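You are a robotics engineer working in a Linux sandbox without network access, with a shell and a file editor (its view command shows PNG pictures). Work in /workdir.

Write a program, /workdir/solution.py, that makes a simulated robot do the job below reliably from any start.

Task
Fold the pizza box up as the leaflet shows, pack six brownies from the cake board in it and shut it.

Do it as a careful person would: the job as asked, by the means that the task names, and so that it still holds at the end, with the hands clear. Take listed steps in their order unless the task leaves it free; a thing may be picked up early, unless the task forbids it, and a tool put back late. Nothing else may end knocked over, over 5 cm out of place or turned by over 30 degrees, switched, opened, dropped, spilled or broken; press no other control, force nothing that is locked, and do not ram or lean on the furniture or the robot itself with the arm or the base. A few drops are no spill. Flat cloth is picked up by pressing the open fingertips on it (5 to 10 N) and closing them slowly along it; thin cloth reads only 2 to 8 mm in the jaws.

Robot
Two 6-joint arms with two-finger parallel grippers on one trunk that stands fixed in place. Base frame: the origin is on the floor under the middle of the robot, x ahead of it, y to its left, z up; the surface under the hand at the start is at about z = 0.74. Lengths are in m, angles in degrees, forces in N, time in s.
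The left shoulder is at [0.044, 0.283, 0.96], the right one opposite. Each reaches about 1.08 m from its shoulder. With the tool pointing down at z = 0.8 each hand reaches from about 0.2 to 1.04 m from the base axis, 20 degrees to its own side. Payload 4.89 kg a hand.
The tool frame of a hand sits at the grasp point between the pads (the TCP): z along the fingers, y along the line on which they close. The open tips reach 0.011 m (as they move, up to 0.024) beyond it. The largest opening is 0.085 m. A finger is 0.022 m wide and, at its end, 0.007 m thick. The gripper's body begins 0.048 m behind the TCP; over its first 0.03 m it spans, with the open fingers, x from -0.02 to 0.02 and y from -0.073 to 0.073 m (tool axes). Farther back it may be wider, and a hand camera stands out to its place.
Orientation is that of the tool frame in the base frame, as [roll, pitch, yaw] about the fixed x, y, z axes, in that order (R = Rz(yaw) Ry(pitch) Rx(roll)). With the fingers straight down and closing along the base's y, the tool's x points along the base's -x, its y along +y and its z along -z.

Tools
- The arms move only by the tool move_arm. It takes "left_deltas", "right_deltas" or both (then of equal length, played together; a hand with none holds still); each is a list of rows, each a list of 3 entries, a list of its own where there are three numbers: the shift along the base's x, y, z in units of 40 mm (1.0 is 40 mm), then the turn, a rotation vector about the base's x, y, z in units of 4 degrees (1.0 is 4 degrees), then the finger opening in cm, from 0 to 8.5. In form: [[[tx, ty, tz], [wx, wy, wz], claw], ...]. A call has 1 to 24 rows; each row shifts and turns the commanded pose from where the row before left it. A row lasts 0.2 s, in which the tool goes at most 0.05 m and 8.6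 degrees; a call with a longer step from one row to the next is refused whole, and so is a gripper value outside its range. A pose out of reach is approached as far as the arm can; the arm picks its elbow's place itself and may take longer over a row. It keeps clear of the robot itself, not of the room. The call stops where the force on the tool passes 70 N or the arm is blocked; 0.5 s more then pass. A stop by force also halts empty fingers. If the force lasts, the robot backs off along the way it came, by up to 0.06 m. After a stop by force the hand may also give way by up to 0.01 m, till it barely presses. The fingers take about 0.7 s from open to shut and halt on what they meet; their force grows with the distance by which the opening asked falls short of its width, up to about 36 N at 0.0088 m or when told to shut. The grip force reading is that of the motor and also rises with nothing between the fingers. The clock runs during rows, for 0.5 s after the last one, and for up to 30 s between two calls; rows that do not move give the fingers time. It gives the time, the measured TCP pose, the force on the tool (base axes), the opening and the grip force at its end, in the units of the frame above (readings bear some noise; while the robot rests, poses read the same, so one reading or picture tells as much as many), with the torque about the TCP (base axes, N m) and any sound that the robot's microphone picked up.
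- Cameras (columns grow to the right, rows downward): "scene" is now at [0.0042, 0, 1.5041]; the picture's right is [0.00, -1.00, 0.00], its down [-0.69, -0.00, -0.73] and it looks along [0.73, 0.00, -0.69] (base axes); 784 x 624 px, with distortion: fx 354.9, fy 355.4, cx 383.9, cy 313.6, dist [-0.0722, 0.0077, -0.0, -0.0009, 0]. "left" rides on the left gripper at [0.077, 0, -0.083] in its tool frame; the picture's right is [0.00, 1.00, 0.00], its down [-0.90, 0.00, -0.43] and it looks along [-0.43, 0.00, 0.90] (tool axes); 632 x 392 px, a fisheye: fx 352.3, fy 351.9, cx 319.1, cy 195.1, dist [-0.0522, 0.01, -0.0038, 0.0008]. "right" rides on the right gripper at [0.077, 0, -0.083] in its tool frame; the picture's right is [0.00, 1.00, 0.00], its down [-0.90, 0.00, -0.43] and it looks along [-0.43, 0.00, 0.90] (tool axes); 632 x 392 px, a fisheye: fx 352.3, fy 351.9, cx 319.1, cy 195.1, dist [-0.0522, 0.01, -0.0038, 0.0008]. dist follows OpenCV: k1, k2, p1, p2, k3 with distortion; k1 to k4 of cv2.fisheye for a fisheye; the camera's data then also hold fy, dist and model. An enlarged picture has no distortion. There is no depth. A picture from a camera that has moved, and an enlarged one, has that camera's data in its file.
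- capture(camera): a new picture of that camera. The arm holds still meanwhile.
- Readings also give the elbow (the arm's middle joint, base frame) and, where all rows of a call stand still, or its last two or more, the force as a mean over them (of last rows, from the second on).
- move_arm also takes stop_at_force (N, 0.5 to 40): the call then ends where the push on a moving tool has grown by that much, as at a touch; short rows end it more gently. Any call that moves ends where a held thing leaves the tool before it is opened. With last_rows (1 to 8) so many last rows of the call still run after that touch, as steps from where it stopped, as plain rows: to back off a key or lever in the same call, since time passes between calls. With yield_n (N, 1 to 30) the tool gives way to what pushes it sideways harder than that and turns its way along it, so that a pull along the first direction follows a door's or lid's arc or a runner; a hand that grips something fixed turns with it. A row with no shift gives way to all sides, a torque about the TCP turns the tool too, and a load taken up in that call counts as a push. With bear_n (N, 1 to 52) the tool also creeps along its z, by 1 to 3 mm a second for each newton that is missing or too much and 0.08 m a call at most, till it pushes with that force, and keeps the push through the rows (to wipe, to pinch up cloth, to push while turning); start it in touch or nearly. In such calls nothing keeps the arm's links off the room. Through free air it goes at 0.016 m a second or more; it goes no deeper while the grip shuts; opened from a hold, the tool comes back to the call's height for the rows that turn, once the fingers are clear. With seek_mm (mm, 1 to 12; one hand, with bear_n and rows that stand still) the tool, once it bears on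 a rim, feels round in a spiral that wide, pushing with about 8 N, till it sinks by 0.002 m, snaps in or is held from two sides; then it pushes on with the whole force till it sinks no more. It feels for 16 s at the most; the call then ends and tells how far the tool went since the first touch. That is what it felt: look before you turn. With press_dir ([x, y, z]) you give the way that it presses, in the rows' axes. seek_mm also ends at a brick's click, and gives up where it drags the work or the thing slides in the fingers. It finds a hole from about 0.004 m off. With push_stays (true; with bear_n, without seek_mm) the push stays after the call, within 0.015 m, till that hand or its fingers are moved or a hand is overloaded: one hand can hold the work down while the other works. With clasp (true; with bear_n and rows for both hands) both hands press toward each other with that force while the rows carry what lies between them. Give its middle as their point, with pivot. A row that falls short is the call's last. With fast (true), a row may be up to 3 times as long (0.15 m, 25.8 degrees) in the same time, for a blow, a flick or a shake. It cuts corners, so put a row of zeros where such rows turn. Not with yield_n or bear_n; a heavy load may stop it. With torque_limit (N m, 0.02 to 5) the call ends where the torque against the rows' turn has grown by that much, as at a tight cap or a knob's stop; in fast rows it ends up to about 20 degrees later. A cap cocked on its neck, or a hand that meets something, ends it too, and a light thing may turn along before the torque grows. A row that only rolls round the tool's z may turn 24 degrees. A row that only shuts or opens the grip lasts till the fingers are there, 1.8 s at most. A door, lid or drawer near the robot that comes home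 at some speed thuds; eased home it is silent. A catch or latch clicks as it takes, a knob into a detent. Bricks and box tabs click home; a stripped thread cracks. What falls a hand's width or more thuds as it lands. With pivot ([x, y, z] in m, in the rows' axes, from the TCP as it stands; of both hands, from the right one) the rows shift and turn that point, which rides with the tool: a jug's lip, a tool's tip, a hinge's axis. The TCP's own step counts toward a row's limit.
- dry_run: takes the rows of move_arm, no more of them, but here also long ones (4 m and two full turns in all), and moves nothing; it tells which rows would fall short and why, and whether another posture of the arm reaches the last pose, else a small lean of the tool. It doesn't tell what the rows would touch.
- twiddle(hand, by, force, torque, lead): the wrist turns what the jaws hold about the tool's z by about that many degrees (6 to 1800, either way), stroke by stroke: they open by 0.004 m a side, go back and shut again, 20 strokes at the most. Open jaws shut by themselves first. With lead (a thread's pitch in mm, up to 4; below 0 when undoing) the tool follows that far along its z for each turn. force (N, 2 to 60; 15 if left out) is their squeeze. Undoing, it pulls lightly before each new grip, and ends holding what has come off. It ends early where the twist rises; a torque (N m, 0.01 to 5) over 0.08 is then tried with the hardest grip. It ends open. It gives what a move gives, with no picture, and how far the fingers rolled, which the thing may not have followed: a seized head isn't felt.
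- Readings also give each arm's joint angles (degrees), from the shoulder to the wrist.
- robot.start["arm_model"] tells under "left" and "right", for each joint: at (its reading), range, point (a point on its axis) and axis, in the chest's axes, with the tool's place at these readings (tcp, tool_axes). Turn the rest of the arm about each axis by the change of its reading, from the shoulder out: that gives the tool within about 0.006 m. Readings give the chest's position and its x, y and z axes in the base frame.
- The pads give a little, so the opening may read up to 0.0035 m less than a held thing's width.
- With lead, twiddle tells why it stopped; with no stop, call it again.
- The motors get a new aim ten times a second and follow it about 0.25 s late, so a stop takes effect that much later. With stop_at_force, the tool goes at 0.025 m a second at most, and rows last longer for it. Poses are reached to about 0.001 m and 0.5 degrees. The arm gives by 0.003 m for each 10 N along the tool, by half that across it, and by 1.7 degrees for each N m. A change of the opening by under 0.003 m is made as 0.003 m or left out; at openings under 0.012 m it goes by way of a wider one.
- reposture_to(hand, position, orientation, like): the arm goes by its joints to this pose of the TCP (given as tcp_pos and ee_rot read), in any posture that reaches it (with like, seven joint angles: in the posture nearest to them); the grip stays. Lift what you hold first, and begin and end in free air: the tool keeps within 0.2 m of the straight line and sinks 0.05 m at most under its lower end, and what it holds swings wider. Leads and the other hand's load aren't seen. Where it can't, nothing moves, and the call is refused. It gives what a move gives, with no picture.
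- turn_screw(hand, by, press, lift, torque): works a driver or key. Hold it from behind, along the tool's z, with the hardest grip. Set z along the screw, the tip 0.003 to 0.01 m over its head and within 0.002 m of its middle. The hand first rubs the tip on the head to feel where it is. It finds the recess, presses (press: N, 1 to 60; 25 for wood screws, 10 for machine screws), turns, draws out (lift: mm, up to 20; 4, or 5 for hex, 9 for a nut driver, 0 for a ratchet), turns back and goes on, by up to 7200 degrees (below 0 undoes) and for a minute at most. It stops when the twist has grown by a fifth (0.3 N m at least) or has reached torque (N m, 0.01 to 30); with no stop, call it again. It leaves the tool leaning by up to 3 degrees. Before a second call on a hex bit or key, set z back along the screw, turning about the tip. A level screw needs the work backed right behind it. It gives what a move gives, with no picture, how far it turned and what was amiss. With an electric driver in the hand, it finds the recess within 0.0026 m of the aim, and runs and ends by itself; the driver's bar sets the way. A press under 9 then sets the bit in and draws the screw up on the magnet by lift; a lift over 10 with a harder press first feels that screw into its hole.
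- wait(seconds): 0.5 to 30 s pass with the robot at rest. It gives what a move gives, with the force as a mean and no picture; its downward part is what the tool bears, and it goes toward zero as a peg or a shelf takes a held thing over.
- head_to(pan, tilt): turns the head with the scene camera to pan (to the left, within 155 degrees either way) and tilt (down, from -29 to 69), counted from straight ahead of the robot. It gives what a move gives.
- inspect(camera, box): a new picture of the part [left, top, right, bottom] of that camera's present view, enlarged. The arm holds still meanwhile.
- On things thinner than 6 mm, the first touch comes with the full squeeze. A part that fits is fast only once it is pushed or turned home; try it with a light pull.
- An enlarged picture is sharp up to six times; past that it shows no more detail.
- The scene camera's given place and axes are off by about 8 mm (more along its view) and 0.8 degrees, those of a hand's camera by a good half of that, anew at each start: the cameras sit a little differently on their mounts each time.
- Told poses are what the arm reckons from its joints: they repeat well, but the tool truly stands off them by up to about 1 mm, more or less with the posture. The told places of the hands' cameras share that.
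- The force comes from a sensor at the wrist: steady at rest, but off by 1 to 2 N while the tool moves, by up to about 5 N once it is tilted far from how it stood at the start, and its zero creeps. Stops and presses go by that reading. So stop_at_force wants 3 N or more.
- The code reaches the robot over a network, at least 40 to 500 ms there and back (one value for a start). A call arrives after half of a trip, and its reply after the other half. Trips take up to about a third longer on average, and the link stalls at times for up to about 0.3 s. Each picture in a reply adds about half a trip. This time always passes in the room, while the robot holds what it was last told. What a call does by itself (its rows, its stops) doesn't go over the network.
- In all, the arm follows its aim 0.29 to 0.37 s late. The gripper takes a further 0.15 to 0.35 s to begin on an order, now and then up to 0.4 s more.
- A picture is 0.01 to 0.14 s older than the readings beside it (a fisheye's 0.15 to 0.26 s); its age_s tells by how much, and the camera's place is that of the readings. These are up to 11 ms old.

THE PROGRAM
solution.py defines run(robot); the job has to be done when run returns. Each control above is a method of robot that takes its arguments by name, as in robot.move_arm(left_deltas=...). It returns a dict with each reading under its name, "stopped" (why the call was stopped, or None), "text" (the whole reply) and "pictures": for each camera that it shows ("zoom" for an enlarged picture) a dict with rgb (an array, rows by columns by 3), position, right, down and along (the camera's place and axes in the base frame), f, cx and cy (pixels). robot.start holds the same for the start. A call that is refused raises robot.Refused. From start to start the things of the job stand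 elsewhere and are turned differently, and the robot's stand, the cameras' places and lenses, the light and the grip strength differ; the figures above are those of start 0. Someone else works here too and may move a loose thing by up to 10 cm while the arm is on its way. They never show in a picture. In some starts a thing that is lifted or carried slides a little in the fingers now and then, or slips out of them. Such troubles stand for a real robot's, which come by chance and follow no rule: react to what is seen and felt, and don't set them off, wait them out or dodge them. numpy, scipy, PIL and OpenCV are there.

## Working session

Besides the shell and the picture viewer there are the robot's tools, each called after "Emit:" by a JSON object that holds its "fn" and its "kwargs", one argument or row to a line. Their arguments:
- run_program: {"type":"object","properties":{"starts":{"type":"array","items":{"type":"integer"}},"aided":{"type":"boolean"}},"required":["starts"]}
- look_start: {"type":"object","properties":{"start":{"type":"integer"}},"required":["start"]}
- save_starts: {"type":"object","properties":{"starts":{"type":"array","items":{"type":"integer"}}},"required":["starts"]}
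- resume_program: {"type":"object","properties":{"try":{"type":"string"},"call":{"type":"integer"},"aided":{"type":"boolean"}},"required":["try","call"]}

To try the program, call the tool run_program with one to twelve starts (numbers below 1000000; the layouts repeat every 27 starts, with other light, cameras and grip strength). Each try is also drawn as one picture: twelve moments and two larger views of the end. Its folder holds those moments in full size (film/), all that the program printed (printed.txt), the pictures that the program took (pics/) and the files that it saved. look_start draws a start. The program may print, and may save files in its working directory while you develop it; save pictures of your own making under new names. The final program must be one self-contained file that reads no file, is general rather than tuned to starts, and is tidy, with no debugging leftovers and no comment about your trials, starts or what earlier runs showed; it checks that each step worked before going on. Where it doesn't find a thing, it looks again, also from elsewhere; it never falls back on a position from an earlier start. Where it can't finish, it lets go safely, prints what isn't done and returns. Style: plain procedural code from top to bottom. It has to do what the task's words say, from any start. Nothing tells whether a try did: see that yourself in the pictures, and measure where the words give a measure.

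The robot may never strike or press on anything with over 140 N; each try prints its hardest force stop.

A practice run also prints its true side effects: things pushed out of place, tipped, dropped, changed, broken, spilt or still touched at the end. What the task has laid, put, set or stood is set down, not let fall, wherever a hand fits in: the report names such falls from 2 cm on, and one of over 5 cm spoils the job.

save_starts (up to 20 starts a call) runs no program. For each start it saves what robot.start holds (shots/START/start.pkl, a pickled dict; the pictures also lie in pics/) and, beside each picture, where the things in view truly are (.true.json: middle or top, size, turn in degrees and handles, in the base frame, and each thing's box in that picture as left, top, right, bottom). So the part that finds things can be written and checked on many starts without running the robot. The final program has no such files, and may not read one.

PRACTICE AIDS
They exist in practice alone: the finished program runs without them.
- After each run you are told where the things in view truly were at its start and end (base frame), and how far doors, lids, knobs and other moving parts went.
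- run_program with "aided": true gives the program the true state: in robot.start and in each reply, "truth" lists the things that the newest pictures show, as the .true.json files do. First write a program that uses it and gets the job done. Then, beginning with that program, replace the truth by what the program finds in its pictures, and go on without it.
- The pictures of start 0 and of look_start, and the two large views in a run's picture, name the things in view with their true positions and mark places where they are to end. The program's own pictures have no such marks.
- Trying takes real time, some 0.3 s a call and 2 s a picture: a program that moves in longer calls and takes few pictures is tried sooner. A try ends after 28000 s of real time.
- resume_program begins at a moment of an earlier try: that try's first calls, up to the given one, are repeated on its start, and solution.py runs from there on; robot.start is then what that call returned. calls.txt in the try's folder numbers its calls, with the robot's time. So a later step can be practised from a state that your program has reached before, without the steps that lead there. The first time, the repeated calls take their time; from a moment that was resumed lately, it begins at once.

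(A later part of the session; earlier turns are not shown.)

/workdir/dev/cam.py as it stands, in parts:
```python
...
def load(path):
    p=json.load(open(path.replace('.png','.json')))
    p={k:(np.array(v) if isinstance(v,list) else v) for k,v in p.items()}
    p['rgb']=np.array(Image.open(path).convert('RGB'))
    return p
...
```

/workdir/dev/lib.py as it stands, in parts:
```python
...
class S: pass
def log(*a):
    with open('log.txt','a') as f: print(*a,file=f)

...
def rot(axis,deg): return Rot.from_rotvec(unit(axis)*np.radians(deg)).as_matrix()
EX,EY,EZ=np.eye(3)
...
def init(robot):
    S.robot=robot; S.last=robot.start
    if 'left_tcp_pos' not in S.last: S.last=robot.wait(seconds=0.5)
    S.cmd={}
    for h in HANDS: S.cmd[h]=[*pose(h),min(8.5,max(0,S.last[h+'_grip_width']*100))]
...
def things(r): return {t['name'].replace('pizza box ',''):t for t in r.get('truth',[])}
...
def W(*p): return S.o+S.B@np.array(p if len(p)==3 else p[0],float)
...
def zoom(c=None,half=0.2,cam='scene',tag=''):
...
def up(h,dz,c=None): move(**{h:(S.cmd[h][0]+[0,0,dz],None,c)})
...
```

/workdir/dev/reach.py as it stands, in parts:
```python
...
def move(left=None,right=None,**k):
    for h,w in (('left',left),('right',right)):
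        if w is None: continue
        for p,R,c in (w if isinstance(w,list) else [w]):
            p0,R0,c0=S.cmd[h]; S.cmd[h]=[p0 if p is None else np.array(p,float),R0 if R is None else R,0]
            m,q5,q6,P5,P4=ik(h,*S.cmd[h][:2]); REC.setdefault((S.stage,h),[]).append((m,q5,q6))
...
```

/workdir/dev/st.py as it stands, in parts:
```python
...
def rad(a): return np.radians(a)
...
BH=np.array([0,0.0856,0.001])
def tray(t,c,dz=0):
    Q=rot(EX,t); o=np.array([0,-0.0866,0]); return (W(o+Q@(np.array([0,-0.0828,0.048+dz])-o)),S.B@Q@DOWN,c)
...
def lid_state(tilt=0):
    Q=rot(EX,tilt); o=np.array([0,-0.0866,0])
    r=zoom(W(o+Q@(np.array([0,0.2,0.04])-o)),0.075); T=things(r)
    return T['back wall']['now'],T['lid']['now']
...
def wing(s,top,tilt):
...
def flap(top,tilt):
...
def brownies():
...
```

```bash
cd /workdir; cat dev/st.py; cat dev/e6.py dev/e7.py; cat l; cat dev/build.py
```

```text
R0=0.0526; TIP=0.0242
def rad(a): return np.radians(a)
def drag(q,goal,yaw):
    q=np.array(q)
    R=S.B@DOWN
    move(left=(W(q)+[0,0,0.1],R,8.5)); move(left=(W(q)+[0,0,0.025],R,8.5))
    touch('left'); 
    B1=rot(EZ,yaw); p1=np.array([*goal,0])+B1@q
    move(left=[(None,None,None)]*3,bear_n=8)
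    p1[2]=S.cmd['left'][0][2]
    move(left=(p1,B1@DOWN,None),step=0.008,turn=3,bear_n=8); rep('drag','left')
    up('left',0.1,0); truth_frame()
def push(h,d): return -np.dot(S.last[h+'_ft_force'],d)
def seat(h,hinge,out,r,half,f=10):
    p=hinge+out*(r+half+0.005)+EZ*TIP
    servo(h,p+EZ*0.005); zero=push(h,-out); servo(h,p-out*0.001)
    move(**{h:(p-out*0.008,None,None)},step=0.0012)
    for i in range(4):
        F=push(h,-out)-zero
        if abs(F-f)<2: break
        move(**{h:(S.cmd[h][0]-out*np.clip((f-F)/3500,-0.002,0.002),None,None)},step=0.001)
    rep('seated',h)
    return zero
def arc(h,out,r,a0,a1,ease=0,n=12):
    p=S.cmd[h][0]
    move(**{h:[(p+out*(r*(np.cos(rad(a))-np.cos(rad(a0)))+ease*(a-a0)/(a1-a0))+EZ*r*(np.sin(rad(a))-np.sin(rad(a0))),None,None) for a in np.linspace(a0,a1,n+1)[1:]]})
def pry(h,hinge,out,r,half):
    for i in range(4):
        zero=seat(h,hinge,out,r,half)
        arc(h,out,r,0,27); rep('A',h); F=push(h,-out)-zero
        p=hinge+out*(r+half+0.006); p[2]=S.cmd[h][0][2]
        move(**{h:(p,None,None)},step=0.005); rep('rel',h)
        if F>2: break
    zero=seat(h,hinge,out,r,half)
    arc(h,out,r,8,60,0.002,16); rep('B',h)
def side(s,top):
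    B=S.B
    RW=B@DOWN; RH=B@lean((-0.3*s-0.3,-1),35)@DOWN
    Y=0.04; z=TIP
    move(left=(W(s*0.165,Y,0.12),RW,0),right=(W(-0.01*s,-0.08,0.12),RH,0))
    move(left=(W(s*0.165,Y,0.035),RW,0),right=(W(-0.01*s,-0.05,0.035),RH,0))
    hold('right'); zoom(W(s*0.1,0,0),0.1); truth_frame()
    out=s*B[:,0]
    pry('left',W(s*0.0964,Y,0),out,R0,0.011)
    def ov(a,rho): return (W(s*(0.0964+0.011+rho*np.cos(rad(a))+0.001*np.sin(rad(a))),Y,z+0.001+rho*np.sin(rad(a))-0.001*np.cos(rad(a))),None,0)
    move(left=ov(90,0.042),step=0.004); rep('90','left')
    a0=90
    for a1 in top:
        move(left=[ov(a,0.042) for a in np.arange(a0,a1+1,5)[1:]]); rep('over%d'%a1,'left'); a0=a1
    move(left=[ov(a,0.042) for a in np.arange(a1,59,-15)[1:]]); rep('back','left')
    move(left=(S.cmd['left'][0]+[0,0,0.1],None,0),right=(S.cmd['right'][0]+[0,0,0.1],None,0)); rep('free','left')
def ear(s,e,top,gap,a0=0,h='left',side_deg=80):
    truth_frame(); B=S.B; o=np.array([s*0.0964,0,0.001]); rho=0.047; hz=0.022+TIP
    Rs=rot(EY,s*(90-side_deg))
    def at(a,dz=0,c=gap):
        Re=rot(EZ,s*e*a)
        return (W(o+Rs@(np.array([0,e*0.0827,hz+dz])+Re@[0,e*rho,0])),B@Rs@Re@rot(EZ,-s*e*90)@DOWN,c)
    p,R,c=at(a0,0.06,5.0); move(**{h:(p+[0,0,0.02],R,c)}); move(**{h:at(a0,0,5.0)},step=0.015)
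    move(**{h:at(a0)}); rep('fork',h)
    for a1 in top:
        move(**{h:[at(a) for a in np.linspace(a0,a1,int((a1-a0)/7)+2)[1:]]}); rep('ear%d'%a1,h); a0=a1
    move(**{h:[at(a) for a in np.linspace(a0,85,10)[1:]]}); move(**{h:at(85,0,2.0)}); move(**{h:at(85,0.07,2.0)}); rep('free',h)
def tiplen(w): x=w/0.085; return 0.0242-0.0132*(0.8*x*x+0.2*x)
def roll_at(alpha,w,za,dy=0,X=0):
    a=rad(alpha); zt=np.array([0,np.sin(a),-np.cos(a)]); u=np.array([0,np.cos(a),np.sin(a)])
    A=np.array([X,-0.0871+dy,za])
    return (W(A-zt*tiplen(w)+u*w/2),S.B@lean((0,-1),alpha)@DOWN,w*100)
def arc2(h,out,r,a0,a1,**opt):
    p=S.cmd[h][0]
    return move(**{h:[(p+out*r*(np.cos(rad(a))-np.cos(rad(a0)))+EZ*r*(np.sin(rad(a))-np.sin(rad(a0))),None,None) for a in np.linspace(a0,a1,int((a1-a0)/2.5)+1)[1:]]},**opt)
def seat2(h,edge,out,f): return seat(h,edge,out,0,0.011,f)
def yz(a): return np.array([0,-np.cos(rad(a)),np.sin(rad(a))])
def loc(h): return S.B.T@(pose(h)[0]-S.o)
def front():
    h='right'; B=S.B
    RH=B@lean((0,1),30)@DOWN; RW=B@DOWN
    move(right=(W(-0.115,-0.185,0.12),RW,0),left=(W(0,-0.04,0.14),RH,0))
    move(right=(W(-0.115,-0.185,0.04),RW,0),left=(W(0,-0.05,0.035),RH,0))
    hold('left',35); zoom(W(0,-0.14,0.02),0.12)
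    for i in range(3):
        truth_frame(); B=S.B
        zero=seat2(h,W(-0.0915,-0.185,0),-B[:,0],7)
        arc2(h,-B[:,1],0.0994,0,40,bear_n=7,press_dir=list(B[:,0])); rep('A',h)
        ok=loc(h)[0]<-0.097
        if ok: arc2(h,-B[:,1],0.0994,40,88,bear_n=6,press_dir=list(B[:,0])); rep('B',h)
        move(**{h:(S.cmd[h][0]-B[:,0]*0.015,None,None)},step=0.008); rep('rel',h)
        if ok: break
        move(**{h:(W(-0.115,-0.185,0.06),None,None)})
    up('left',0.035); move(left=(W(0,0.035,0.04),B@lean((0,1),35)@DOWN,0)); hold('left'); zoom(W(0,-0.08,0.04),0.12); truth_frame(); B=S.B
def prebend():
    h='right'; B=S.B
    def grip(fw,bend,c,back=0):
        P=np.array([-0.02,-0.0856,0.001])+0.0526*yz(fw)+0.0057*yz(fw+0.15*bend)+0.03*yz(fw+bend)
        Q=rot(EX,90-fw-bend)@rot(EY,-20)
        return (W(P+Q@EZ*(TIP+back)),B@Q@DOWN,c)
    move(**{h:[(W(-0.12,-0.2,0.15),None,4),grip(39,0,4,0.05)]}); move(**{h:grip(39,0,4)},step=0.015); move(**{h:grip(39,0,0)}); rep('grip',h)
    move(**{h:[grip(fw,bend,0) for fw,bend in ((39,30),(35,60),(25,85),(15,105))]},turn=5,step=0.005); rep('bend',h)
    move(**{h:grip(30,52,0)},turn=5,step=0.005); rep('back',h); move(**{h:grip(30,52,3)}); move(**{h:grip(30,52,3,0.05)}); rep('free',h)
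    zoom(W(0,-0.08,0.04),0.1)
def ridge():
    h='right'; truth_frame(); B=S.B
    Q=lean((0,-1),30); R=B@Q@rot(EZ,90)@DOWN
    def at(fw,out=0): return (W(np.array([0,-0.0856,0.001])+0.0583*yz(fw)+(0.001+out)*yz(fw-90)+Q@np.array([0,-0.011*np.clip((90-fw)/40,0,1),TIP+0.002])),R,0)
    p=at(30,0.015)[0]
    move(right=[(p+[0,0,0.08]-B[:,1]*0.03,R,0),(p-B[:,1]*0.01,R,0)])
    move(right=[at(a) for a in np.arange(30,91,5)]); rep('fw',h)
    move(right=[(None,None,None)]*6,bear_n=20,push_stays=True,press_dir=[0,0,-1]); rep('ridge',h)
    move(left=(S.cmd['left'][0]+[0,0,0.12],None,0)); zoom(W(0,-0.07,0.04),0.08); rep('ridge',h)
def roll():
    h='left'; truth_frame(); B=S.B
    Q=lean((0,1),35); R=B@Q@rot(EZ,-90)@DOWN
    def at(b,out=0):
        ridge=np.array([0,-0.0856,0.0536])+0.0057*yz(90+np.clip(b-100,0,80))
        return (W(ridge+0.039*yz(90+b)+(0.001+out+0.011*abs(np.sin(rad(b-125))))*yz(b)+Q@EZ*TIP),R,0)
    move(left=(at(60)[0]+[0,0,0.03],R,0))
    b0=60
    for b1 in (120,140,160,170,180,185):
        move(left=[at(b) for b in np.arange(b0,b1+1,5)]); rep('b%d'%b1,h); log('   R',loc('right')*1000,B.T@S.last['right_ft_force']); b0=b1
        if np.linalg.norm(S.last['left_ft_force'])>48: break
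    move(left=[(None,None,None)]*8,bear_n=8,push_stays=True,press_dir=list(-B[:,1])); rep('in',h)
    sync('right'); p,R,_=S.cmd['right']; c=p+R[:,2]*TIP
    def turned(a): Q=rot(B[:,0],-a); return (c+Q@(p-c),Q@R,None)
    for a0,a1,f in ((0,15,25),(15,30,35),(30,30,50)):
        sync('right'); dz=S.cmd['right'][0]-turned(a0)[0]
        move(right=[(turned(a)[0]+dz,*turned(a)[1:]) for a in np.linspace(a0,a1,7)[1:]],bear_n=f,push_stays=True,press_dir=[0,0,-1]); rep('ridge','right'); log([l for l in S.last['text'].splitlines() if 'sound' in l or 'click' in l or 'heard' in l])
    zoom(W(0,-0.07,0.04),0.08)
    sync('left')
    move(left=(S.cmd['left'][0]+B[:,1]*0.03+[0,0,0.03],None,0)); rep('off',h)
    move(right=(S.cmd['right'][0]+[0,-0.02,0.1],None,0),left=(S.cmd['left'][0]+[0,0.05,0.1],None,0)); rep('free',h)
def lidax(t): return np.array([0,np.cos(rad(t)),np.sin(rad(t))]),np.array([0,-np.sin(rad(t)),np.cos(rad(t))])
BH=np.array([0,0.0856,0.001])
def tray(t,c,dz=0):
    Q=rot(EX,t); o=np.array([0,-0.0866,0]); return (W(o+Q@(np.array([0,-0.0828,0.048+dz])-o)),S.B@Q@DOWN,c)
def take_tray(goal,yaw):
    truth_frame()
    move(right=tray(0,4,0.07),left=(W(0,0.2,0.2),S.B@DOWN,0)); move(right=tray(0,4)); move(right=tray(0,0)); rep('grip','right')
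    S.o[:2]=goal; S.B=rot(EZ,yaw); move(right=tray(0,0),step=0.01,turn=3); rep('moved','right')
def back_ear(s,top=174):
    def at(a,z=0.022):
        d=np.array([-s*np.sin(rad(a)),np.cos(rad(a)),0]); m=np.array([s*np.cos(rad(a)),np.sin(rad(a)),0])
        return (W(np.array([s*0.0964,0.0827,z+TIP])+0.04*d+(0.001+0.011*abs(m[0])+0.0135*abs(m[1]))*m),S.B@DOWN,0)
    move(left=[at(65,0.09),at(65)]); move(left=[at(a) for a in np.linspace(65,top,14)]); rep('ear','left')
    move(left=[at(a) for a in np.linspace(top,80,8)]); move(left=at(80,0.09)); rep('ear','left')
def raise_lid():
    B=S.B; RL=B@lean((0,1),45)@DOWN
    move(left=[(W(0,0.2,0.22),None,0),(W(0,0.40,0.2),RL,0)])
    move(right=[tray(t,0) for t in np.arange(2,15,2)]); rep('tilt','right')
    def under(t,off=0): u,n=lidax(t); return (W(BH+u*0.225-n*(0.006+off)+lean((0,1),45)@EZ*TIP),RL,0)
    move(left=[(W(0,0.40,0.075),RL,0),(W(0,0.335,0.075),RL,0)]); rep('under','left')
    move(right=[tray(t,0) for t in np.arange(12,-1,-2)],left=[under(t) for t in np.linspace(18,35,7)]); zoom(W(0,0.15,0.05),0.15)
    move(left=[under(t) for t in np.arange(40,101,5)]); zoom(W(0,0.1,0.12),0.15); rep('up','left')
    move(left=[under(t) for t in np.arange(90,29,-10)]); rep('back','left')
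    u,n=lidax(30); move(left=(S.cmd['left'][0]+B@u*0.07,None,None)); move(left=(S.cmd['left'][0]+[0,0,0.12],None,None)); zoom(W(0,0.15,0.1),0.15); rep('free','left')
def lid_state(tilt=0):
    Q=rot(EX,tilt); o=np.array([0,-0.0866,0])
    r=zoom(W(o+Q@(np.array([0,0.2,0.04])-o)),0.075); T=things(r)
    return T['back wall']['now'],T['lid']['now']
def lidframe(tilt,t,l):
    "lid hinge point, direction and inner normal (box frame)"
    Q=rot(EX,tilt); o=np.array([0,-0.0866,0])
    return (o+Q@(BH+0.0526*lidax(t)[0]-o),*lidax(tilt+t+l))
def wing(s,top,tilt):
    B=S.B; H,u,n=lidframe(tilt,*lid_state(tilt)); g=rad(8); h='left'
    def at(a,c=0,back=0):
        w=s*np.cos(rad(a))*EX+np.sin(rad(a))*n; z=-(np.cos(g)*u+np.sin(g)*w)
        x=-s*(np.cos(g)*w-np.sin(g)*u)
        return (W(H+s*0.092*EX+u*0.125+w*0.031-z*(TIP+back)),B@tool(z,np.cross(z,x)),c)
    move(left=at(0,6,0.09)); move(left=at(0,6),step=0.02); move(left=at(0)); rep('grip',h)
    move(left=[at(a) for a in np.linspace(0,top,int(top/7)+2)[1:]]); rep('wing',h)
    r=0.57*(top-12.5)
    move(left=[at(a) for a in np.linspace(top,r,8)[1:]]); move(left=at(r,2.5)); move(left=at(r,2.5,0.1)); rep('free',h)
def flap(top,tilt):
    B=S.B; h='left'; t0,l=lid_state(tilt)
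    def at(tilt,t,a,c=0,back=0):
        H,u,n=lidframe(tilt,t,l); f,_=lidax(tilt+t+l+a)
        return (W(H+u*0.1623+f*(0.022+TIP+back)),B@rot(EX,tilt+t+l+a-90)@DOWN,c)
    move(left=at(tilt,t0,0,6,0.08)); move(left=at(tilt,t0,0,6),step=0.02); move(left=at(tilt,t0,0)); rep('grip',h)
    k=np.linspace(0,1,20)[1:]
    move(left=[at(tilt*(1-x),t0+(12-t0)*x,top*x) for x in k],right=[tray(tilt*(1-x),0) for x in k]); rep('flap',h)
    r=0.57*(top-12.5); k=np.linspace(0,1,10)[1:]
    move(left=[at(0,12,top+(r-top)*x) for x in k]); move(left=at(0,12,r,3)); move(left=at(0,12,r,3,0.07)); rep('free',h)
def brownies():
    r=zoom(np.array([0.74,-0.15,0.75]),0.14)
    L=[t for t in r['truth'] if t['name']=='brownie']; log([(t['centre'],t['size']) for t in L])
    L.sort(key=lambda t:-t['centre'][1])
    for t,(X,Y),w in zip(L,[(x,y) for y in (0.036,-0.03) for x in (0.052,0,-0.052)],(4.4,4.3,4.2,4.1,4.0,3.9)):
        R=rot(EZ,(t['yaw']+45)%90-45)@DOWN; p=np.array([*t['centre'][:2],0.753+tiplen(0.043)])
        move(right=[(S.cmd['right'][0]*[1,1,0]+[0,0,0.88],None,6.5),(p+[0,0,0.08],R,6.5)]); move(right=(p,R,6.5),step=0.02); move(right=[(p,R,w)]*2); rep('grip %.1f'%w,'right')
        move(right=(p+[0,0,0.1],R,w),step=0.02); rep('up','right')
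        q=W(X,Y,0.0055+tiplen(0.043))
        move(right=(q+[0,0,0.1],S.B@DOWN,w),step=0.03); move(right=(q,None,w),step=0.015); move(right=[(q,None,5.2)]*2); move(right=(q+[0,0,0.1],None,5.2))
def run(robot):
    init(robot); truth_frame()
    drag((-0.08,0.112,0),(0.735,0.19),-10)
    side(-1,[150,160,168]); side(1,[150,158])
    zoom(); truth_frame()
    RH=S.B@lean((0,-1),40)@rot(EZ,90)@DOWN
    move(right=(W(-0.02,-0.19,0.12),RH,0)); move(right=(W(-0.02,-0.185,0.035),RH,0)); hold('right',10)
    zoom(W(-0.1,0.1,0.02),0.08); ear(-1,1,[158],0,-30)
    zoom(W(0.1,0.1,0.02),0.08); ear(1,1,[158],0,-15); 
    zoom(W(-0.1,-0.1,0.02),0.08); ear(-1,-1,[158],0,-30); 
    zoom(W(0.1,-0.1,0.02),0.08); ear(1,-1,[158],0,-15); 
    move(right=(S.cmd['right'][0]+[0,-0.1,0.1],None,0),left=(W(0,0.3,0.25),S.B@DOWN,0)); zoom()
def run(robot):
    init(robot); zoom(np.array([0.74,0.19,0.76])); S.o=np.array([0.72,0.19,0.74]); S.B=rot(EZ,8); S.cmd['right']=list(tray(0,0))
    lid_state(); move(right=[tray(t,0) for t in np.arange(3,28,3)])
    wing(-1,110,27); wing(1,110,27); flap(125,27); up('left',0.05); lid_state(); move(right=[tray(0,3)]*2); move(right=tray(0,3,0.08)); brownies(); zoom(W(0,0.1,0.05),0.2); lid_state()
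#!/bin/bash
cd /workdir; ./s "$@" | grep -v ZOOM | tr -d "'" | sed -E "s/(${X:-zzz}): [-0-9.]*, //g"
import sys,re
src=''.join(open('/workdir/dev/'+f).read()+'\n' for f in ['cam.py','lib.py','st.py'])+open(sys.argv[1]).read()
src=re.sub(r'^ *from (cam|lib) import .*\n','',src,flags=re.M)
open('/workdir/solution.py','w').write(src)
```

```bash
cd /workdir; ls runs | tail -5; ls runs/034*; ls runs/034*/pics | tail; tail -c 2500 runs/034*/printed.txt; cat dev/cam.py; cat s; python - <<'E'
import json,glob
f=sorted(glob.glob('shots/6/pics/*scene*.true.json'))[0]
for t in json.load(open(f)) if isinstance(json.load(open(f)),list) else json.load(open(f))['things']: print(t)
E
```

```text
030_start6
031_start6
032_start6
033_start6
034_start6
calls.txt
film
film.png
log.txt
pics
printed.txt
solution.py
252_zoom.json
252_zoom.png
253_scene.json
253_scene.png
254_zoom.json
254_zoom.png
255_zoom.json
255_zoom.png
Traceback (most recent call last):
  File "solution.py", line 318, in run
    lid_state(); move(right=[tray(t,0) for t in np.arange(3,28,3)])
    ~~~~~~~~~^^
  File "solution.py", line 280, in lid_state
    return T['back wall']['now'],T['lid']['now']
           ~^^^^^^^^^^^^^
KeyError: 'back wall'
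import numpy as np, cv2, json
from PIL import Image
def load(path):
    p=json.load(open(path.replace('.png','.json')))
    p={k:(np.array(v) if isinstance(v,list) else v) for k,v in p.items()}
    p['rgb']=np.array(Image.open(path).convert('RGB'))
    return p
def project(p,P):
    P=np.asarray(P,float); d=P-p['position']
    x,y,z=d@p['right'],d@p['down'],d@p['along']
    fy=p.get('fy',p['f'])
    m=p.get('model')
    if m=='fisheye':
        r=np.hypot(x,y)+1e-12; t=np.arctan2(r,z); k=p['dist']; t2=t*t
        td=t*(1+t2*(k[0]+t2*(k[1]+t2*(k[2]+t2*k[3]))))
        a,b=x/r*td,y/r*td
    else:
        z=np.maximum(z,1e-3); a,b=x/z,y/z
        if m=='radial':
            k1,k2,p1,p2,k3=p['dist']; r2=a*a+b*b; g=1+r2*(k1+r2*(k2+r2*k3))
            a,b=a*g+2*p1*a*b+p2*(r2+2*a*a), b*g+p1*(r2+2*b*b)+2*p2*a*b
    return np.stack([p['f']*a+p['cx'],fy*b+p['cy']],-1)
def ortho(p,c,yaw,xr,yr,res,z):
    # picture: columns = -Y(box), rows = -X(box)
    X=np.arange(xr[1],xr[0],-res); Y=np.arange(yr[1],yr[0],-res)
    XX,YY=np.meshgrid(X,Y,indexing='ij'); a=np.radians(yaw)
    P=np.stack([c[0]+XX*np.cos(a)-YY*np.sin(a),c[1]+XX*np.sin(a)+YY*np.cos(a),np.full_like(XX,z)],-1)
    uv=project(p,P).astype(np.float32)
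    return cv2.remap(p['rgb'],uv[...,0],uv[...,1],cv2.INTER_CUBIC)
#!/bin/bash
cd /workdir; python3 dev/sheet.py last "$@"; cat $(ls -d runs/* | tail -1)/log.txt | grep -v "force on the tool ch" | sed "s,err \[[^]]*\],,"
{'name': 'pizza box', 'centre': [0.77, 0.167, 0.741], 'size': [0.192, 0.171, 0.002], 'yaw': -30.0, 'tilt': 0, 'foot_top_z': [0.74, 0.742], 'box': [305, 271, 395, 336]}
{'name': 'brownie', 'centre': [0.804, -0.132, 0.76], 'size': [0.044, 0.044, 0.02], 'yaw': -87.0, 'tilt': 0, 'foot_top_z': [0.75, 0.77], 'box': [450, 287, 468, 303]}
{'name': 'pizza box inside', 'top': [0.77, 0.168, 0.742], 'size': [0.166, 0.136], 'yaw': -30.0}
{'name': 'brownie', 'centre': [0.644, -0.132, 0.76], 'size': [0.044, 0.044, 0.02], 'yaw': -86.0, 'tilt': 0, 'foot_top_z': [0.75, 0.77], 'box': [451, 330, 471, 348]}
{'name': 'brownie', 'centre': [0.724, -0.21, 0.76], 'size': [0.044, 0.044, 0.02], 'yaw': -91.0, 'tilt': 0, 'foot_top_z': [0.75, 0.77], 'box': [480, 310, 498, 327]}
{'name': 'brownie', 'centre': [0.804, -0.21, 0.76], 'size': [0.044, 0.044, 0.02], 'yaw': -90.0, 'tilt': 0, 'foot_top_z': [0.75, 0.77], 'box': [478, 289, 495, 305]}
{'name': 'brownie', 'centre': [0.724, -0.132, 0.76], 'size': [0.044, 0.044, 0.02], 'yaw': -90.0, 'tilt': 0, 'foot_top_z': [0.75, 0.77], 'box': [451, 307, 468, 325]}
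{'name': 'brownie', 'centre': [0.644, -0.21, 0.76], 'size': [0.044, 0.044, 0.02], 'yaw': -92.0, 'tilt': 0, 'foot_top_z': [0.75, 0.77], 'box': [482, 331, 502, 351]}
{'name': 'folded teal t-shirt', 'centre': [0.735, -0.399, 0.771], 'size': [0.189, 0.229, 0.021], 'yaw': -89.0, 'tilt': 0, 'foot_top_z': [0.761, 0.782], 'box': [521, 288, 604, 353]}
{'name': 'folded teal t-shirt', 'centre': [0.745, -0.395, 0.75], 'size': [0.189, 0.229, 0.021], 'yaw': -91.0, 'tilt': 0, 'foot_top_z': [0.738, 0.762], 'box': [518, 294, 596, 357]}
{'name': 'pizza box left side', 'centre': [0.663, 0.228, 0.741], 'moves': 'turns', 'axis': [0.5, 0.87, 0.0], 'pivot': [0.686, 0.215, 0.741], 'now': 0.0, 'shut_open': [90.0, 0.0], 'box': [292, 309, 353, 349]}
{'name': 'pizza box left back ear', 'centre': [0.719, 0.324, 0.741], 'handles': [[0.739, 0.338, 0.741]], 'moves': 'turns', 'axis': [0.87, -0.5, 0.0], 'pivot': [0.704, 0.3, 0.741], 'now': 0.0, 'shut_open': [90.0, 0.0], 'box': [280, 300, 305, 319]}
{'name': 'pizza box left front ear', 'centre': [0.608, 0.13, 0.741], 'handles': [[0.606, 0.106, 0.741]], 'moves': 'turns', 'axis': [-0.87, 0.5, 0.0], 'pivot': [0.622, 0.156, 0.741], 'now': -0.0, 'shut_open': [90.0, 0.0], 'box': [341, 336, 371, 357]}
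{'name': 'pizza box back wall', 'centre': [0.825, 0.264, 0.741], 'moves': 'turns', 'axis': [0.87, -0.5, 0.0], 'pivot': [0.812, 0.241, 0.741], 'now': -0.0, 'shut_open': [90.0, 0.0], 'box': [292, 265, 348, 308]}
{'name': 'cake board', 'centre': [0.724, -0.171, 0.745], 'size': [0.145, 0.24, 0.01], 'yaw': -90.0, 'tilt': 0, 'foot_top_z': [0.74, 0.75], 'box': [445, 288, 506, 360]}
{'name': 'pizza box front wall', 'centre': [0.714, 0.07, 0.741], 'moves': 'turns', 'axis': [-0.87, 0.5, 0.0], 'pivot': [0.727, 0.092, 0.741], 'now': -0.0, 'shut_open': [90.0, 0.0], 'box': [354, 294, 411, 346]}
```

```bash
cd /workdir; cat > dev/e8.py <<'E'
def run(robot):
    init(robot); r=zoom(np.array([0.74,0.19,0.76])); S.o=np.array([0.72,0.19,0.74]); S.B=rot(EZ,8); S.cmd['right']=list(tray(0,0))
    for t in r['truth']: log(t['name'],t.get('centre'),t.get('pivot'),t.get('axis'),t.get('now'))
    for c in ('left','right'):
        r=robot.capture(camera=c); log(c,[(t['name'].replace('pizza box ',''),t.get('now')) for t in r['truth']])
    r=zoom(W(0,0.2,0.08),0.2); log([(t['name'].replace('pizza box ',''),t.get('now')) for t in r['truth']])
    r=robot.wait(seconds=0.5); log([(t['name'].replace('pizza box ',''),t.get('now')) for t in r['truth']])
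E
python dev/build.py dev/e8.py && echo ok; sed -n 200,210p runs/033_start6/calls.txt | cut -c1-150
```

```text
ok
200 401.8 s inspect
201 405.5 s move_arm
202 405.8 s inspect
203 408.4 s move_arm
204 409.8 s move_arm
205 411.4 s move_arm
206 411.6 s inspect
207 413.9 s move_arm
208 415.9 s move_arm
209 417.9 s move_arm
210 421.5 s move_arm
```

Emit:
{"fn": "resume_program", "kwargs": {
  "try": "033_start6",
  "call": 206,
  "aided": true
}}

```text
start 6: the program ran to its end; ended at 416 s after 6 calls; force stops 0; side effects: bake box front is still touched; bake box inner is still touched; picture: runs/035_start6/film.png
truly, at the start (base frame, m): pizza box middle [0.77, 0.167, 0.741], turned -30.0 degrees; brownie middle [0.804, -0.132, 0.76], turned -87.0 degrees; pizza box inside top [0.77, 0.168, 0.742], turned -30.0 degrees; brownie middle [0.644, -0.132, 0.76], turned -86.0 degrees; brownie middle [0.724, -0.21, 0.76], turned -91.0 degrees; brownie middle [0.804, -0.21, 0.76], turned -90.0 degrees; brownie middle [0.724, -0.132, 0.76], turned -90.0 degrees; brownie middle [0.644, -0.21, 0.76], turned -92.0 degrees; folded teal t-shirt middle [0.735, -0.399, 0.771], turned -89.0 degrees; folded teal t-shirt middle [0.745, -0.395, 0.75], turned -91.0 degrees; pizza box left side middle [0.663, 0.228, 0.741], turned to 0.0 degrees (shut 90.0, open 0.0); pizza box left back ear middle [0.719, 0.324, 0.741], turned to 0.0 degrees (shut 90.0, open 0.0); pizza box left front ear middle [0.608, 0.13, 0.741], turned to -0.0 degrees (shut 90.0, open 0.0); pizza box back wall middle [0.825, 0.264, 0.741], turned to -0.0 degrees (shut 90.0, open 0.0); cake board middle [0.724, -0.171, 0.745], turned -90.0 degrees; pizza box front wall middle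 [0.714, 0.07, 0.741], turned to -0.0 degrees (shut 90.0, open 0.0)
truly, at the end (base frame, m): pizza box middle [0.72, 0.19, 0.741], turned 8.0 degrees; brownie middle [0.804, -0.132, 0.76], turned -87.0 degrees; pizza box inside top [0.72, 0.191, 0.743], turned 8.0 degrees; brownie middle [0.644, -0.132, 0.76], turned -86.0 degrees; brownie middle [0.724, -0.21, 0.76], turned -91.0 degrees; brownie middle [0.724, -0.132, 0.76], turned -90.0 degrees; brownie middle [0.644, -0.21, 0.76], turned -92.0 degrees; pizza box wall top middle [0.731, 0.108, 0.794], turned to 90.0 degrees (shut 90.0, open 0.0); pizza box inner wall middle [0.731, 0.11, 0.768], turned to 90.5 degrees (shut 90.0, open 0.0); pizza box front wall middle [0.732, 0.105, 0.768], turned to 89.5 degrees (shut 90.0, open 0.0); pizza box left front ear middle [0.665, 0.098, 0.768], turned to 89.6 degrees (shut 90.0, open 0.0); pizza box right side middle [0.816, 0.203, 0.768], turned to 89.3 degrees (shut 90.0, open 0.0); pizza box left side middle [0.624, 0.176, 0.768], turned to 89.3 degrees (shut 90.0, open 0.0); pizza box lid flap middle [0.681, 0.472, 0.868], turned to 1.4 degrees (shut 90.0, open 0.0); pizza box right back ear middle [0.776, 0.28, 0.768], turned to 92.3 degrees (shut 90.0, open 0.0); pizza box left back ear middle [0.641, 0.261, 0.768], turned to 91.7 degrees (shut 90.0, open 0.0)
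truly, parts that move: pizza box left side turns from 90 (shut) to 0 (open) degrees: 0 at the start, 0 to 89.3 on the way, 89.3 at the end; pizza box left back ear turns from 90 (shut) to 0 (open) degrees: 0 at the start, 0 to 91.7 on the way, 91.7 at the end; pizza box left front ear turns from 90 (shut) to 0 (open) degrees: -0 at the start, -0 to 89.6 on the way, 89.6 at the end; pizza box back wall turns from 90 (shut) to 0 (open) degrees: -0 at the start, -0 to -0 on the way, -0 at the end; pizza box front wall turns from 90 (shut) to 0 (open) degrees: -0 at the start, -0 to 89.5 on the way, 89.5 at the end; pizza box wall top turns from 90 (shut) to 0 (open) degrees: 90 at the start, 90 to 90 on the way, 90 at the end; pizza box inner wall turns from 90 (shut) to 0 (open) degrees: 90.5 at the start, 90.5 to 90.5 on the way, 90.5 at the end; pizza box right side turns from 90 (shut) to 0 (open) degrees: 89.3 at the start, 89.3 to 89.3 on the way, 89.3 at the end
```

```bash
cd /workdir; ./s '' 0: 2>&1 | cut -c1-700
```

```text
/workdir/runs/035_start6 6
ZOOM  {'wall top': 90.0, 'inner wall': 90.5, 'front wall': 89.5, 'left front ear': 89.6, 'right side': 89.3, 'left side': 89.3, 'lid flap': 1.4, 'right back ear': 92.3, 'left back ear': 91.7} [[0.72, 0.19, 0.741], 8.0, 0]
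pizza box [0.72, 0.19, 0.741] None None None
brownie [0.804, -0.132, 0.76] None None None
pizza box inside None None None None
brownie [0.644, -0.132, 0.76] None None None
brownie [0.724, -0.21, 0.76] None None None
brownie [0.724, -0.132, 0.76] None None None
brownie [0.644, -0.21, 0.76] None None None
pizza box wall top [0.731, 0.108, 0.794] [0.732, 0.105, 0.794] [-0.99, -0.14, 0.0] 90.0
pizza box inner wall [0.731, 0.11, 0.768] [0.731, 0.11, 0.794] [-0.99, -0.14, 0.0] 90.5
pizza box front wall [0.732, 0.105, 0.768] [0.732, 0.105, 0.741] [-0.99, -0.14, 0.0] 89.5
pizza box left front ear [0.665, 0.098, 0.768] [0.636, 0.095, 0.768] [-0.01, 0.0, 1.0] 89.6
pizza box right side [0.816, 0.203, 0.768] [0.815, 0.203, 0.741] [0.14, -0.99, 0.0] 89.3
pizza box left side [0.624, 0.176, 0.768] [0.625, 0.176, 0.741] [-0.14, 0.99, 0.0] 89.3
pizza box lid flap [0.681, 0.472, 0.869] [0.683, 0.454, 0.856] [0.99, 0.14, 0.0] 1.4
pizza box right back ear [0.776, 0.28, 0.768] [0.804, 0.285, 0.768] [0.01, 0.0, 1.0] 92.3
pizza box left back ear [0.641, 0.261, 0.768] [0.613, 0.258, 0.768] [0.01, 0.0, -1.0] 91.7
left [('pizza box', None), ('brownie', None), ('inside', None), ('brownie', None), ('brownie', None), ('brownie', None), ('brownie', None), ('wall top', 90.0), ('inner wall', 90.5), ('front wall', 89.5), ('left front ear', 89.6), ('right side', 89.3), ('left side', 89.3), ('lid flap', 1.4), ('right back ear', 92.3), ('left back ear', 91.7)]
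right [('pizza box', None), ('brownie', None), ('inside', None), ('brownie', None), ('brownie', None), ('brownie', None), ('brownie', None), ('wall top', 90.0), ('inner wall', 90.5), ('front wall', 89.5), ('left front ear', 89.6), ('right side', 89.3), ('left side', 89.3), ('lid flap', 1.4), ('right back ear', 92.3), ('left back ear', 91.7)]
ZOOM  {'wall top': 90.0, 'inner wall': 90.5, 'front wall': 89.5, 'left front ear': 89.6, 'right side': 89.3, 'left side': 89.3, 'lid flap': 1.4, 'right back ear': 92.3, 'left back ear': 91.7} [[0.72, 0.19, 0.741], 8.0, 0]
[('pizza box', None), ('brownie', None), ('inside', None), ('brownie', None), ('brownie', None), ('brownie', None), ('brownie', None), ('wall top', 90.0), ('inner wall', 90.5), ('front wall', 89.5), ('left front ear', 89.6), ('right side', 89.3), ('left side', 89.3), ('lid flap', 1.4), ('right back ear', 92.3), ('left back ear', 91.7)]
[('pizza box', None), ('brownie', None), ('inside', None), ('brownie', None), ('brownie', None), ('brownie', None), ('brownie', None), ('wall top', 90.0), ('inner wall', 90.5), ('front wall', 89.5), ('left front ear', 89.6), ('right side', 89.3), ('left side', 89.3), ('lid flap', 1.4), ('right back ear', 92.3), ('left back ear', 91.7)]
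```

```bash
cd /workdir; python - <<'E'
s=open('dev/st.py').read()
a=s.index('def lid_state'); b=s.index('def lidframe')
s=s[:a]+'''def lid_state(tilt=0):
    Q=rot(EX,tilt); o=np.array([0,-0.0866,0])
    r=zoom(W(o+Q@(np.array([0,0.15,0.04])-o)),0.2); T=things(r)
    if 'back wall' in T and 'lid' in T: out=T['back wall']['now'],T['lid']['now']
    elif 'lid flap' in T:
        q=Q.T@(S.B.T@(np.array(T['lid flap']['pivot'])-S.o)-o)+o-BH
        ang=np.degrees(np.arctan2(q[2],q[1])); L=np.hypot(q[1],q[2])
        l=np.degrees(np.arccos(np.clip((L*L-0.0526**2-0.1623**2)/(2*0.0526*0.1623),-1,1)))
        if 'lid' in T: l=T['lid']['now']
        elif l<12: l=2
        out=ang-np.degrees(np.arctan2(0.1623*np.sin(rad(l)),0.0526+0.1623*np.cos(rad(l)))),l
    else: out=(31,2); log('  default')
    log('LID',np.array(out),{n:t['now'] for n,t in T.items() if 'wing' in n or 'flap' in n or 'lid' in n or 'back wall' in n})
    return out
'''+s[b:]
open('dev/st.py','w').write(s)
E
cat > dev/e7.py <<'E'
def run(robot):
    init(robot); zoom(np.array([0.74,0.19,0.76])); S.o=np.array([0.72,0.19,0.74]); S.B=rot(EZ,8); S.cmd['right']=list(tray(0,0))
    lid_state(); move(right=[tray(t,0) for t in np.arange(2,19,2)])
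    wing(-1,110,18); wing(1,110,18); flap(125,18); up('left',0.05); lid_state(); move(right=[tray(0,3)]*2); move(right=tray(0,3,0.08)); brownies(); zoom(W(0,0.1,0.05),0.2); lid_state()
E
python dev/build.py dev/e7.py && echo ok
```

```text
ok
```

Emit:
{"fn": "resume_program", "kwargs": {
  "try": "033_start6",
  "call": 206,
  "aided": true
}}

```text
start 6: the program ran to its end; ended at 574 s after 75 calls; force stops 1, the hardest at 70 N; side effects: none; picture: runs/036_start6/film.png
truly, at the start (base frame, m): pizza box middle [0.77, 0.167, 0.741], turned -30.0 degrees; brownie middle [0.804, -0.132, 0.76], turned -87.0 degrees; pizza box inside top [0.77, 0.168, 0.742], turned -30.0 degrees; brownie middle [0.644, -0.132, 0.76], turned -86.0 degrees; brownie middle [0.724, -0.21, 0.76], turned -91.0 degrees; brownie middle [0.804, -0.21, 0.76], turned -90.0 degrees; brownie middle [0.724, -0.132, 0.76], turned -90.0 degrees; brownie middle [0.644, -0.21, 0.76], turned -92.0 degrees; folded teal t-shirt middle [0.735, -0.399, 0.771], turned -89.0 degrees; folded teal t-shirt middle [0.745, -0.395, 0.75], turned -91.0 degrees; pizza box left side middle [0.663, 0.228, 0.741], turned to 0.0 degrees (shut 90.0, open 0.0); pizza box left back ear middle [0.719, 0.324, 0.741], turned to 0.0 degrees (shut 90.0, open 0.0); pizza box left front ear middle [0.608, 0.13, 0.741], turned to -0.0 degrees (shut 90.0, open 0.0); pizza box back wall middle [0.825, 0.264, 0.741], turned to -0.0 degrees (shut 90.0, open 0.0); cake board middle [0.724, -0.171, 0.745], turned -90.0 degrees; pizza box front wall middle [0.714, 0.07, 0.741], turned to -0.0 degrees (shut 90.0, open 0.0)
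truly, at the end (base frame, m): pizza box middle [0.721, 0.182, 0.741], turned 7.0 degrees; brownie middle [0.775, 0.163, 0.752], turned -83.0 degrees; pizza box inside top [0.721, 0.183, 0.742], turned 7.0 degrees; brownie middle [0.619, -0.281, 0.75], turned -88.0 degrees; brownie middle [0.617, -0.144, 0.76], turned -99.0 degrees; brownie middle [0.804, -0.21, 0.76], turned -90.0 degrees; brownie middle [0.727, -0.138, 0.76], turned -91.0 degrees; brownie middle [0.804, -0.132, 0.76], turned -87.0 degrees; pizza box wall top middle [0.731, 0.099, 0.794], turned to 90.7 degrees (shut 90.0, open 0.0); pizza box inner wall middle [0.73, 0.103, 0.768], turned to 88.5 degrees (shut 90.0, open 0.0); pizza box front wall middle [0.731, 0.097, 0.768], turned to 89.5 degrees (shut 90.0, open 0.0); pizza box right side middle [0.817, 0.193, 0.768], turned to 89.4 degrees (shut 90.0, open 0.0); pizza box left side middle [0.626, 0.17, 0.768], turned to 91.4 degrees (shut 90.0, open 0.0); pizza box lid flap middle [0.687, 0.464, 0.847], turned to 64.7 degrees (shut 90.0, open 0.0); pizza box right back ear middle [0.779, 0.271, 0.768], turned to 92.0 degrees (shut 90.0, open 0.0); pizza box left back ear middle [0.644, 0.257, 0.767], turned to 87.6 degrees (shut 90.0, open 0.0)
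truly, parts that move: pizza box left side turns from 90 (shut) to 0 (open) degrees: 0 at the start, 0 to 91.4 on the way, 91.4 at the end; pizza box left back ear turns from 90 (shut) to 0 (open) degrees: 0 at the start, 0 to 91.7 on the way, 87.6 at the end; pizza box left front ear turns from 90 (shut) to 0 (open) degrees: -0 at the start, -0 to 89.6 on the way, 89.6 at the end; pizza box back wall turns from 90 (shut) to 0 (open) degrees: -0 at the start, -0 to 19.4 on the way, 19.4 at the end; pizza box front wall turns from 90 (shut) to 0 (open) degrees: -0 at the start, -0 to 89.7 on the way, 89.5 at the end; pizza box wall top turns from 90 (shut) to 0 (open) degrees: 90 at the start, 88.2 to 90.8 on the way, 90.7 at the end; pizza box inner wall turns from 90 (shut) to 0 (open) degrees: 90.5 at the start, 88.4 to 91 on the way, 88.5 at the end; pizza box right side turns from 90 (shut) to 0 (open) degrees: 89.3 at the start, 89.3 to 89.4 on the way, 89.4 at the end
```

```bash
cd /workdir; X="lbe|rbe|wt|iw|fw|lfe|rs|ls" ./l zoom 1: | cut -c1-220
```

```text
/workdir/runs/036_start6 9
LID [30.9  2. ] {lid flap: 1.4}
LID [20.2 15.2] {lid flap: 1.4}
grip left p [-126.8  206.9  206.5]  F [0.8 0.7 0.3] w 0.0027 14.9  {llw: -0.4, lf: 1.4, l: 7.5, box: ([-1.0, -5.0, 27.0], 8.0, 17)}
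wing left p [-80.6 180.6 225.4]  F [ 0.5 -0.4  0.3] w 0.0024 14.7  {llw: 109.4, lf: 1.4, l: 10.2, box: ([0.0, -5.0, 26.0], 8.0, 17)}
free left p [-119.7  233.6  309.8]  F [0.7 0.4 0.1] w 0.0248 0.0  {lf: 1.4, llw: 55.1, box: ([0.0, -5.0, 27.0], 8.0, 17)}
LID [17.4 16.8] {lid flap: 1.4, left lid wing: 55.1}
grip left p [125.9 210.  202.1]  F [ 0.8 -0.   0.1] w 0.0027 14.9  {rlw: -0.4, lf: 1.3, l: 8.5, box: ([0.0, -5.0, 27.0], 8.0, 17)}
wing left p [ 80.8 184.8 222.5]  F [ 1.1 -0.2 -0.2] w 0.0027 14.4  {rlw: 109.4, lf: 1.3, l: 9.8, box: ([-1.0, -5.0, 27.0], 8.0, 17)}
free left p [119.3 239.4 305.5]  F [ 0.6  0.2 -0.5] w 0.0248 0.2  {lf: 1.3, rlw: 55.2, box: ([-1.0, -5.0, 27.0], 8.0, 17)}
LID [19.  13.5] {lid flap: 1.3, right lid wing: 55.2}
grip left p [  0.  251.7 246.9]  F [1.1 0.6 0. ] w 0.0024 14.3  {lf: 1.4, l: 6.2, llw: 55.1, box: ([0.0, -5.0, 27.0], 8.0, 17)}
flap left p [  0.4 243.4 105.3]  F [-3.3  0.7  1.9] w 0.0024 15.0  {lf: 126.9, l: 5.8, llw: 55.1, rlw: 55.1, box: ([0.0, 0.0, 1.0], 8.0, 0)}
free left p [ -0.2 284.  198.1]  F [-0.7  0.2 -0.1] w 0.03 0.0  {lf: 64.9, l: 5.6, box: ([0.0, 0.0, 1.0], 8.0, 0)}
LID [20.4  2. ] {lid flap: 64.9}
[([0.804, -0.132, 0.76], [0.044, 0.044, 0.02]), ([0.644, -0.132, 0.76], [0.044, 0.044, 0.02]), ([0.724, -0.21, 0.76], [0.044, 0.044, 0.02]), ([0.724, -0.132, 0.76], [0.044, 0.044, 0.02]), ([0.644, -0.21, 0.76], [0.044, 0
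grip 4.4 right p [  38.4 -330.8   33. ]  F [ 0.  -0.5 -0.2] w 0.0444 0.5  {lf: 64.9, l: 5.4, llw: 55.0, rlw: 55.1, box: ([0.0, 0.0, 1.0], 8.0, 0)}
up right p [  38.6 -331.   133.4]  F [ 0.  -0.4  0. ] w 0.044 0.0  {lf: 64.9, l: 5.4, llw: 55.0, rlw: 55.1, box: ([0.0, 0.0, 1.0], 8.0, 0)}
  SHORT right 0.083
  SHORT right 0.1168
  SHORT right 0.1074
  SHORT right 0.0694
  SHORT right 0.3217
grip 4.3 right p [-120.8 -309.7   35.5]  F [-0.8  0.4  5.1] w 0.0467 1.6  {lf: 64.9, l: 5.4, llw: 55.0, rlw: 55.1, box: ([0.0, 0.0, 1.0], 8.0, 0)}
  stopped: stopped in row 3 (right hand): the held thing left the tool; the comma
up right p [-120.4 -309.2   79.8]  F [-0.5  0.2 -0.9] w 0.0428 0.2  {lf: 64.9, l: 5.4, llw: 55.0, rlw: 55.1, box: ([0.0, 0.0, 1.0], 8.0, 0)}
  SHORT right 0.0071
  SHORT right 0.0216
  SHORT right 0.3555
  stopped: stopped in row 19 (right hand): the force on the tool passed its limit
grip 4.2 right p [ -40.1 -320.2   34.6]  F [-0.9 -0.3  3.2] w 0.0484 0.7  {lf: 64.9, l: 5.4, llw: 55.0, rlw: 55.1, box: ([0.0, 0.0, 1.0], 8.0, 0)}
up right p [ -40.2 -319.9  133.6]  F [-0.3 -0.3 -0.6] w 0.0423 0.0  {lf: 64.9, l: 5.4, llw: 55.0, rlw: 55.1, box: ([0.0, 0.0, 1.0], 8.0, 0)}
grip 4.1 right p [ -50.9 -396.8   33.4]  F [-0.2 -0.7 -0.4] w 0.042 1.6  {lf: 64.9, l: 5.4, llw: 55.0, rlw: 55.1, bw: 18.0, box: ([0.0, 0.0, 1.0], 8.0, 0)}
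up right p [ -50.5 -396.6  133.6]  F [-0.9 -0.8 -0.7] w 0.042 0.6  {lf: 64.9, l: 5.4, llw: 55.0, rlw: 55.1, bw: 18.0, box: ([0.0, 0.0, 1.0], 8.0, 0)}
  SHORT right 0.0155
  SHORT right 0.0437
  SHORT right 0.3956
grip 4.0 right p [-131.4 -385.4   32.7]  F [-1.1 -0.6  0.2] w 0.0396 0.2  {lf: 64.7, l: 4.6, llw: 55.0, rlw: 55.1, bw: 19.4, box: ([-0.0, -8.0, 1.0], 7.0, 0)}
up right p [-131.5 -385.1  133.1]  F [-0.3 -0.6 -1. ] w 0.0396 0.1  {lf: 64.7, l: 4.6, llw: 55.0, rlw: 55.1, bw: 19.4, box: ([-0.0, -8.0, 1.0], 7.0, 0)}
LID [-3.6 36.1] {lid flap: 64.7}
```

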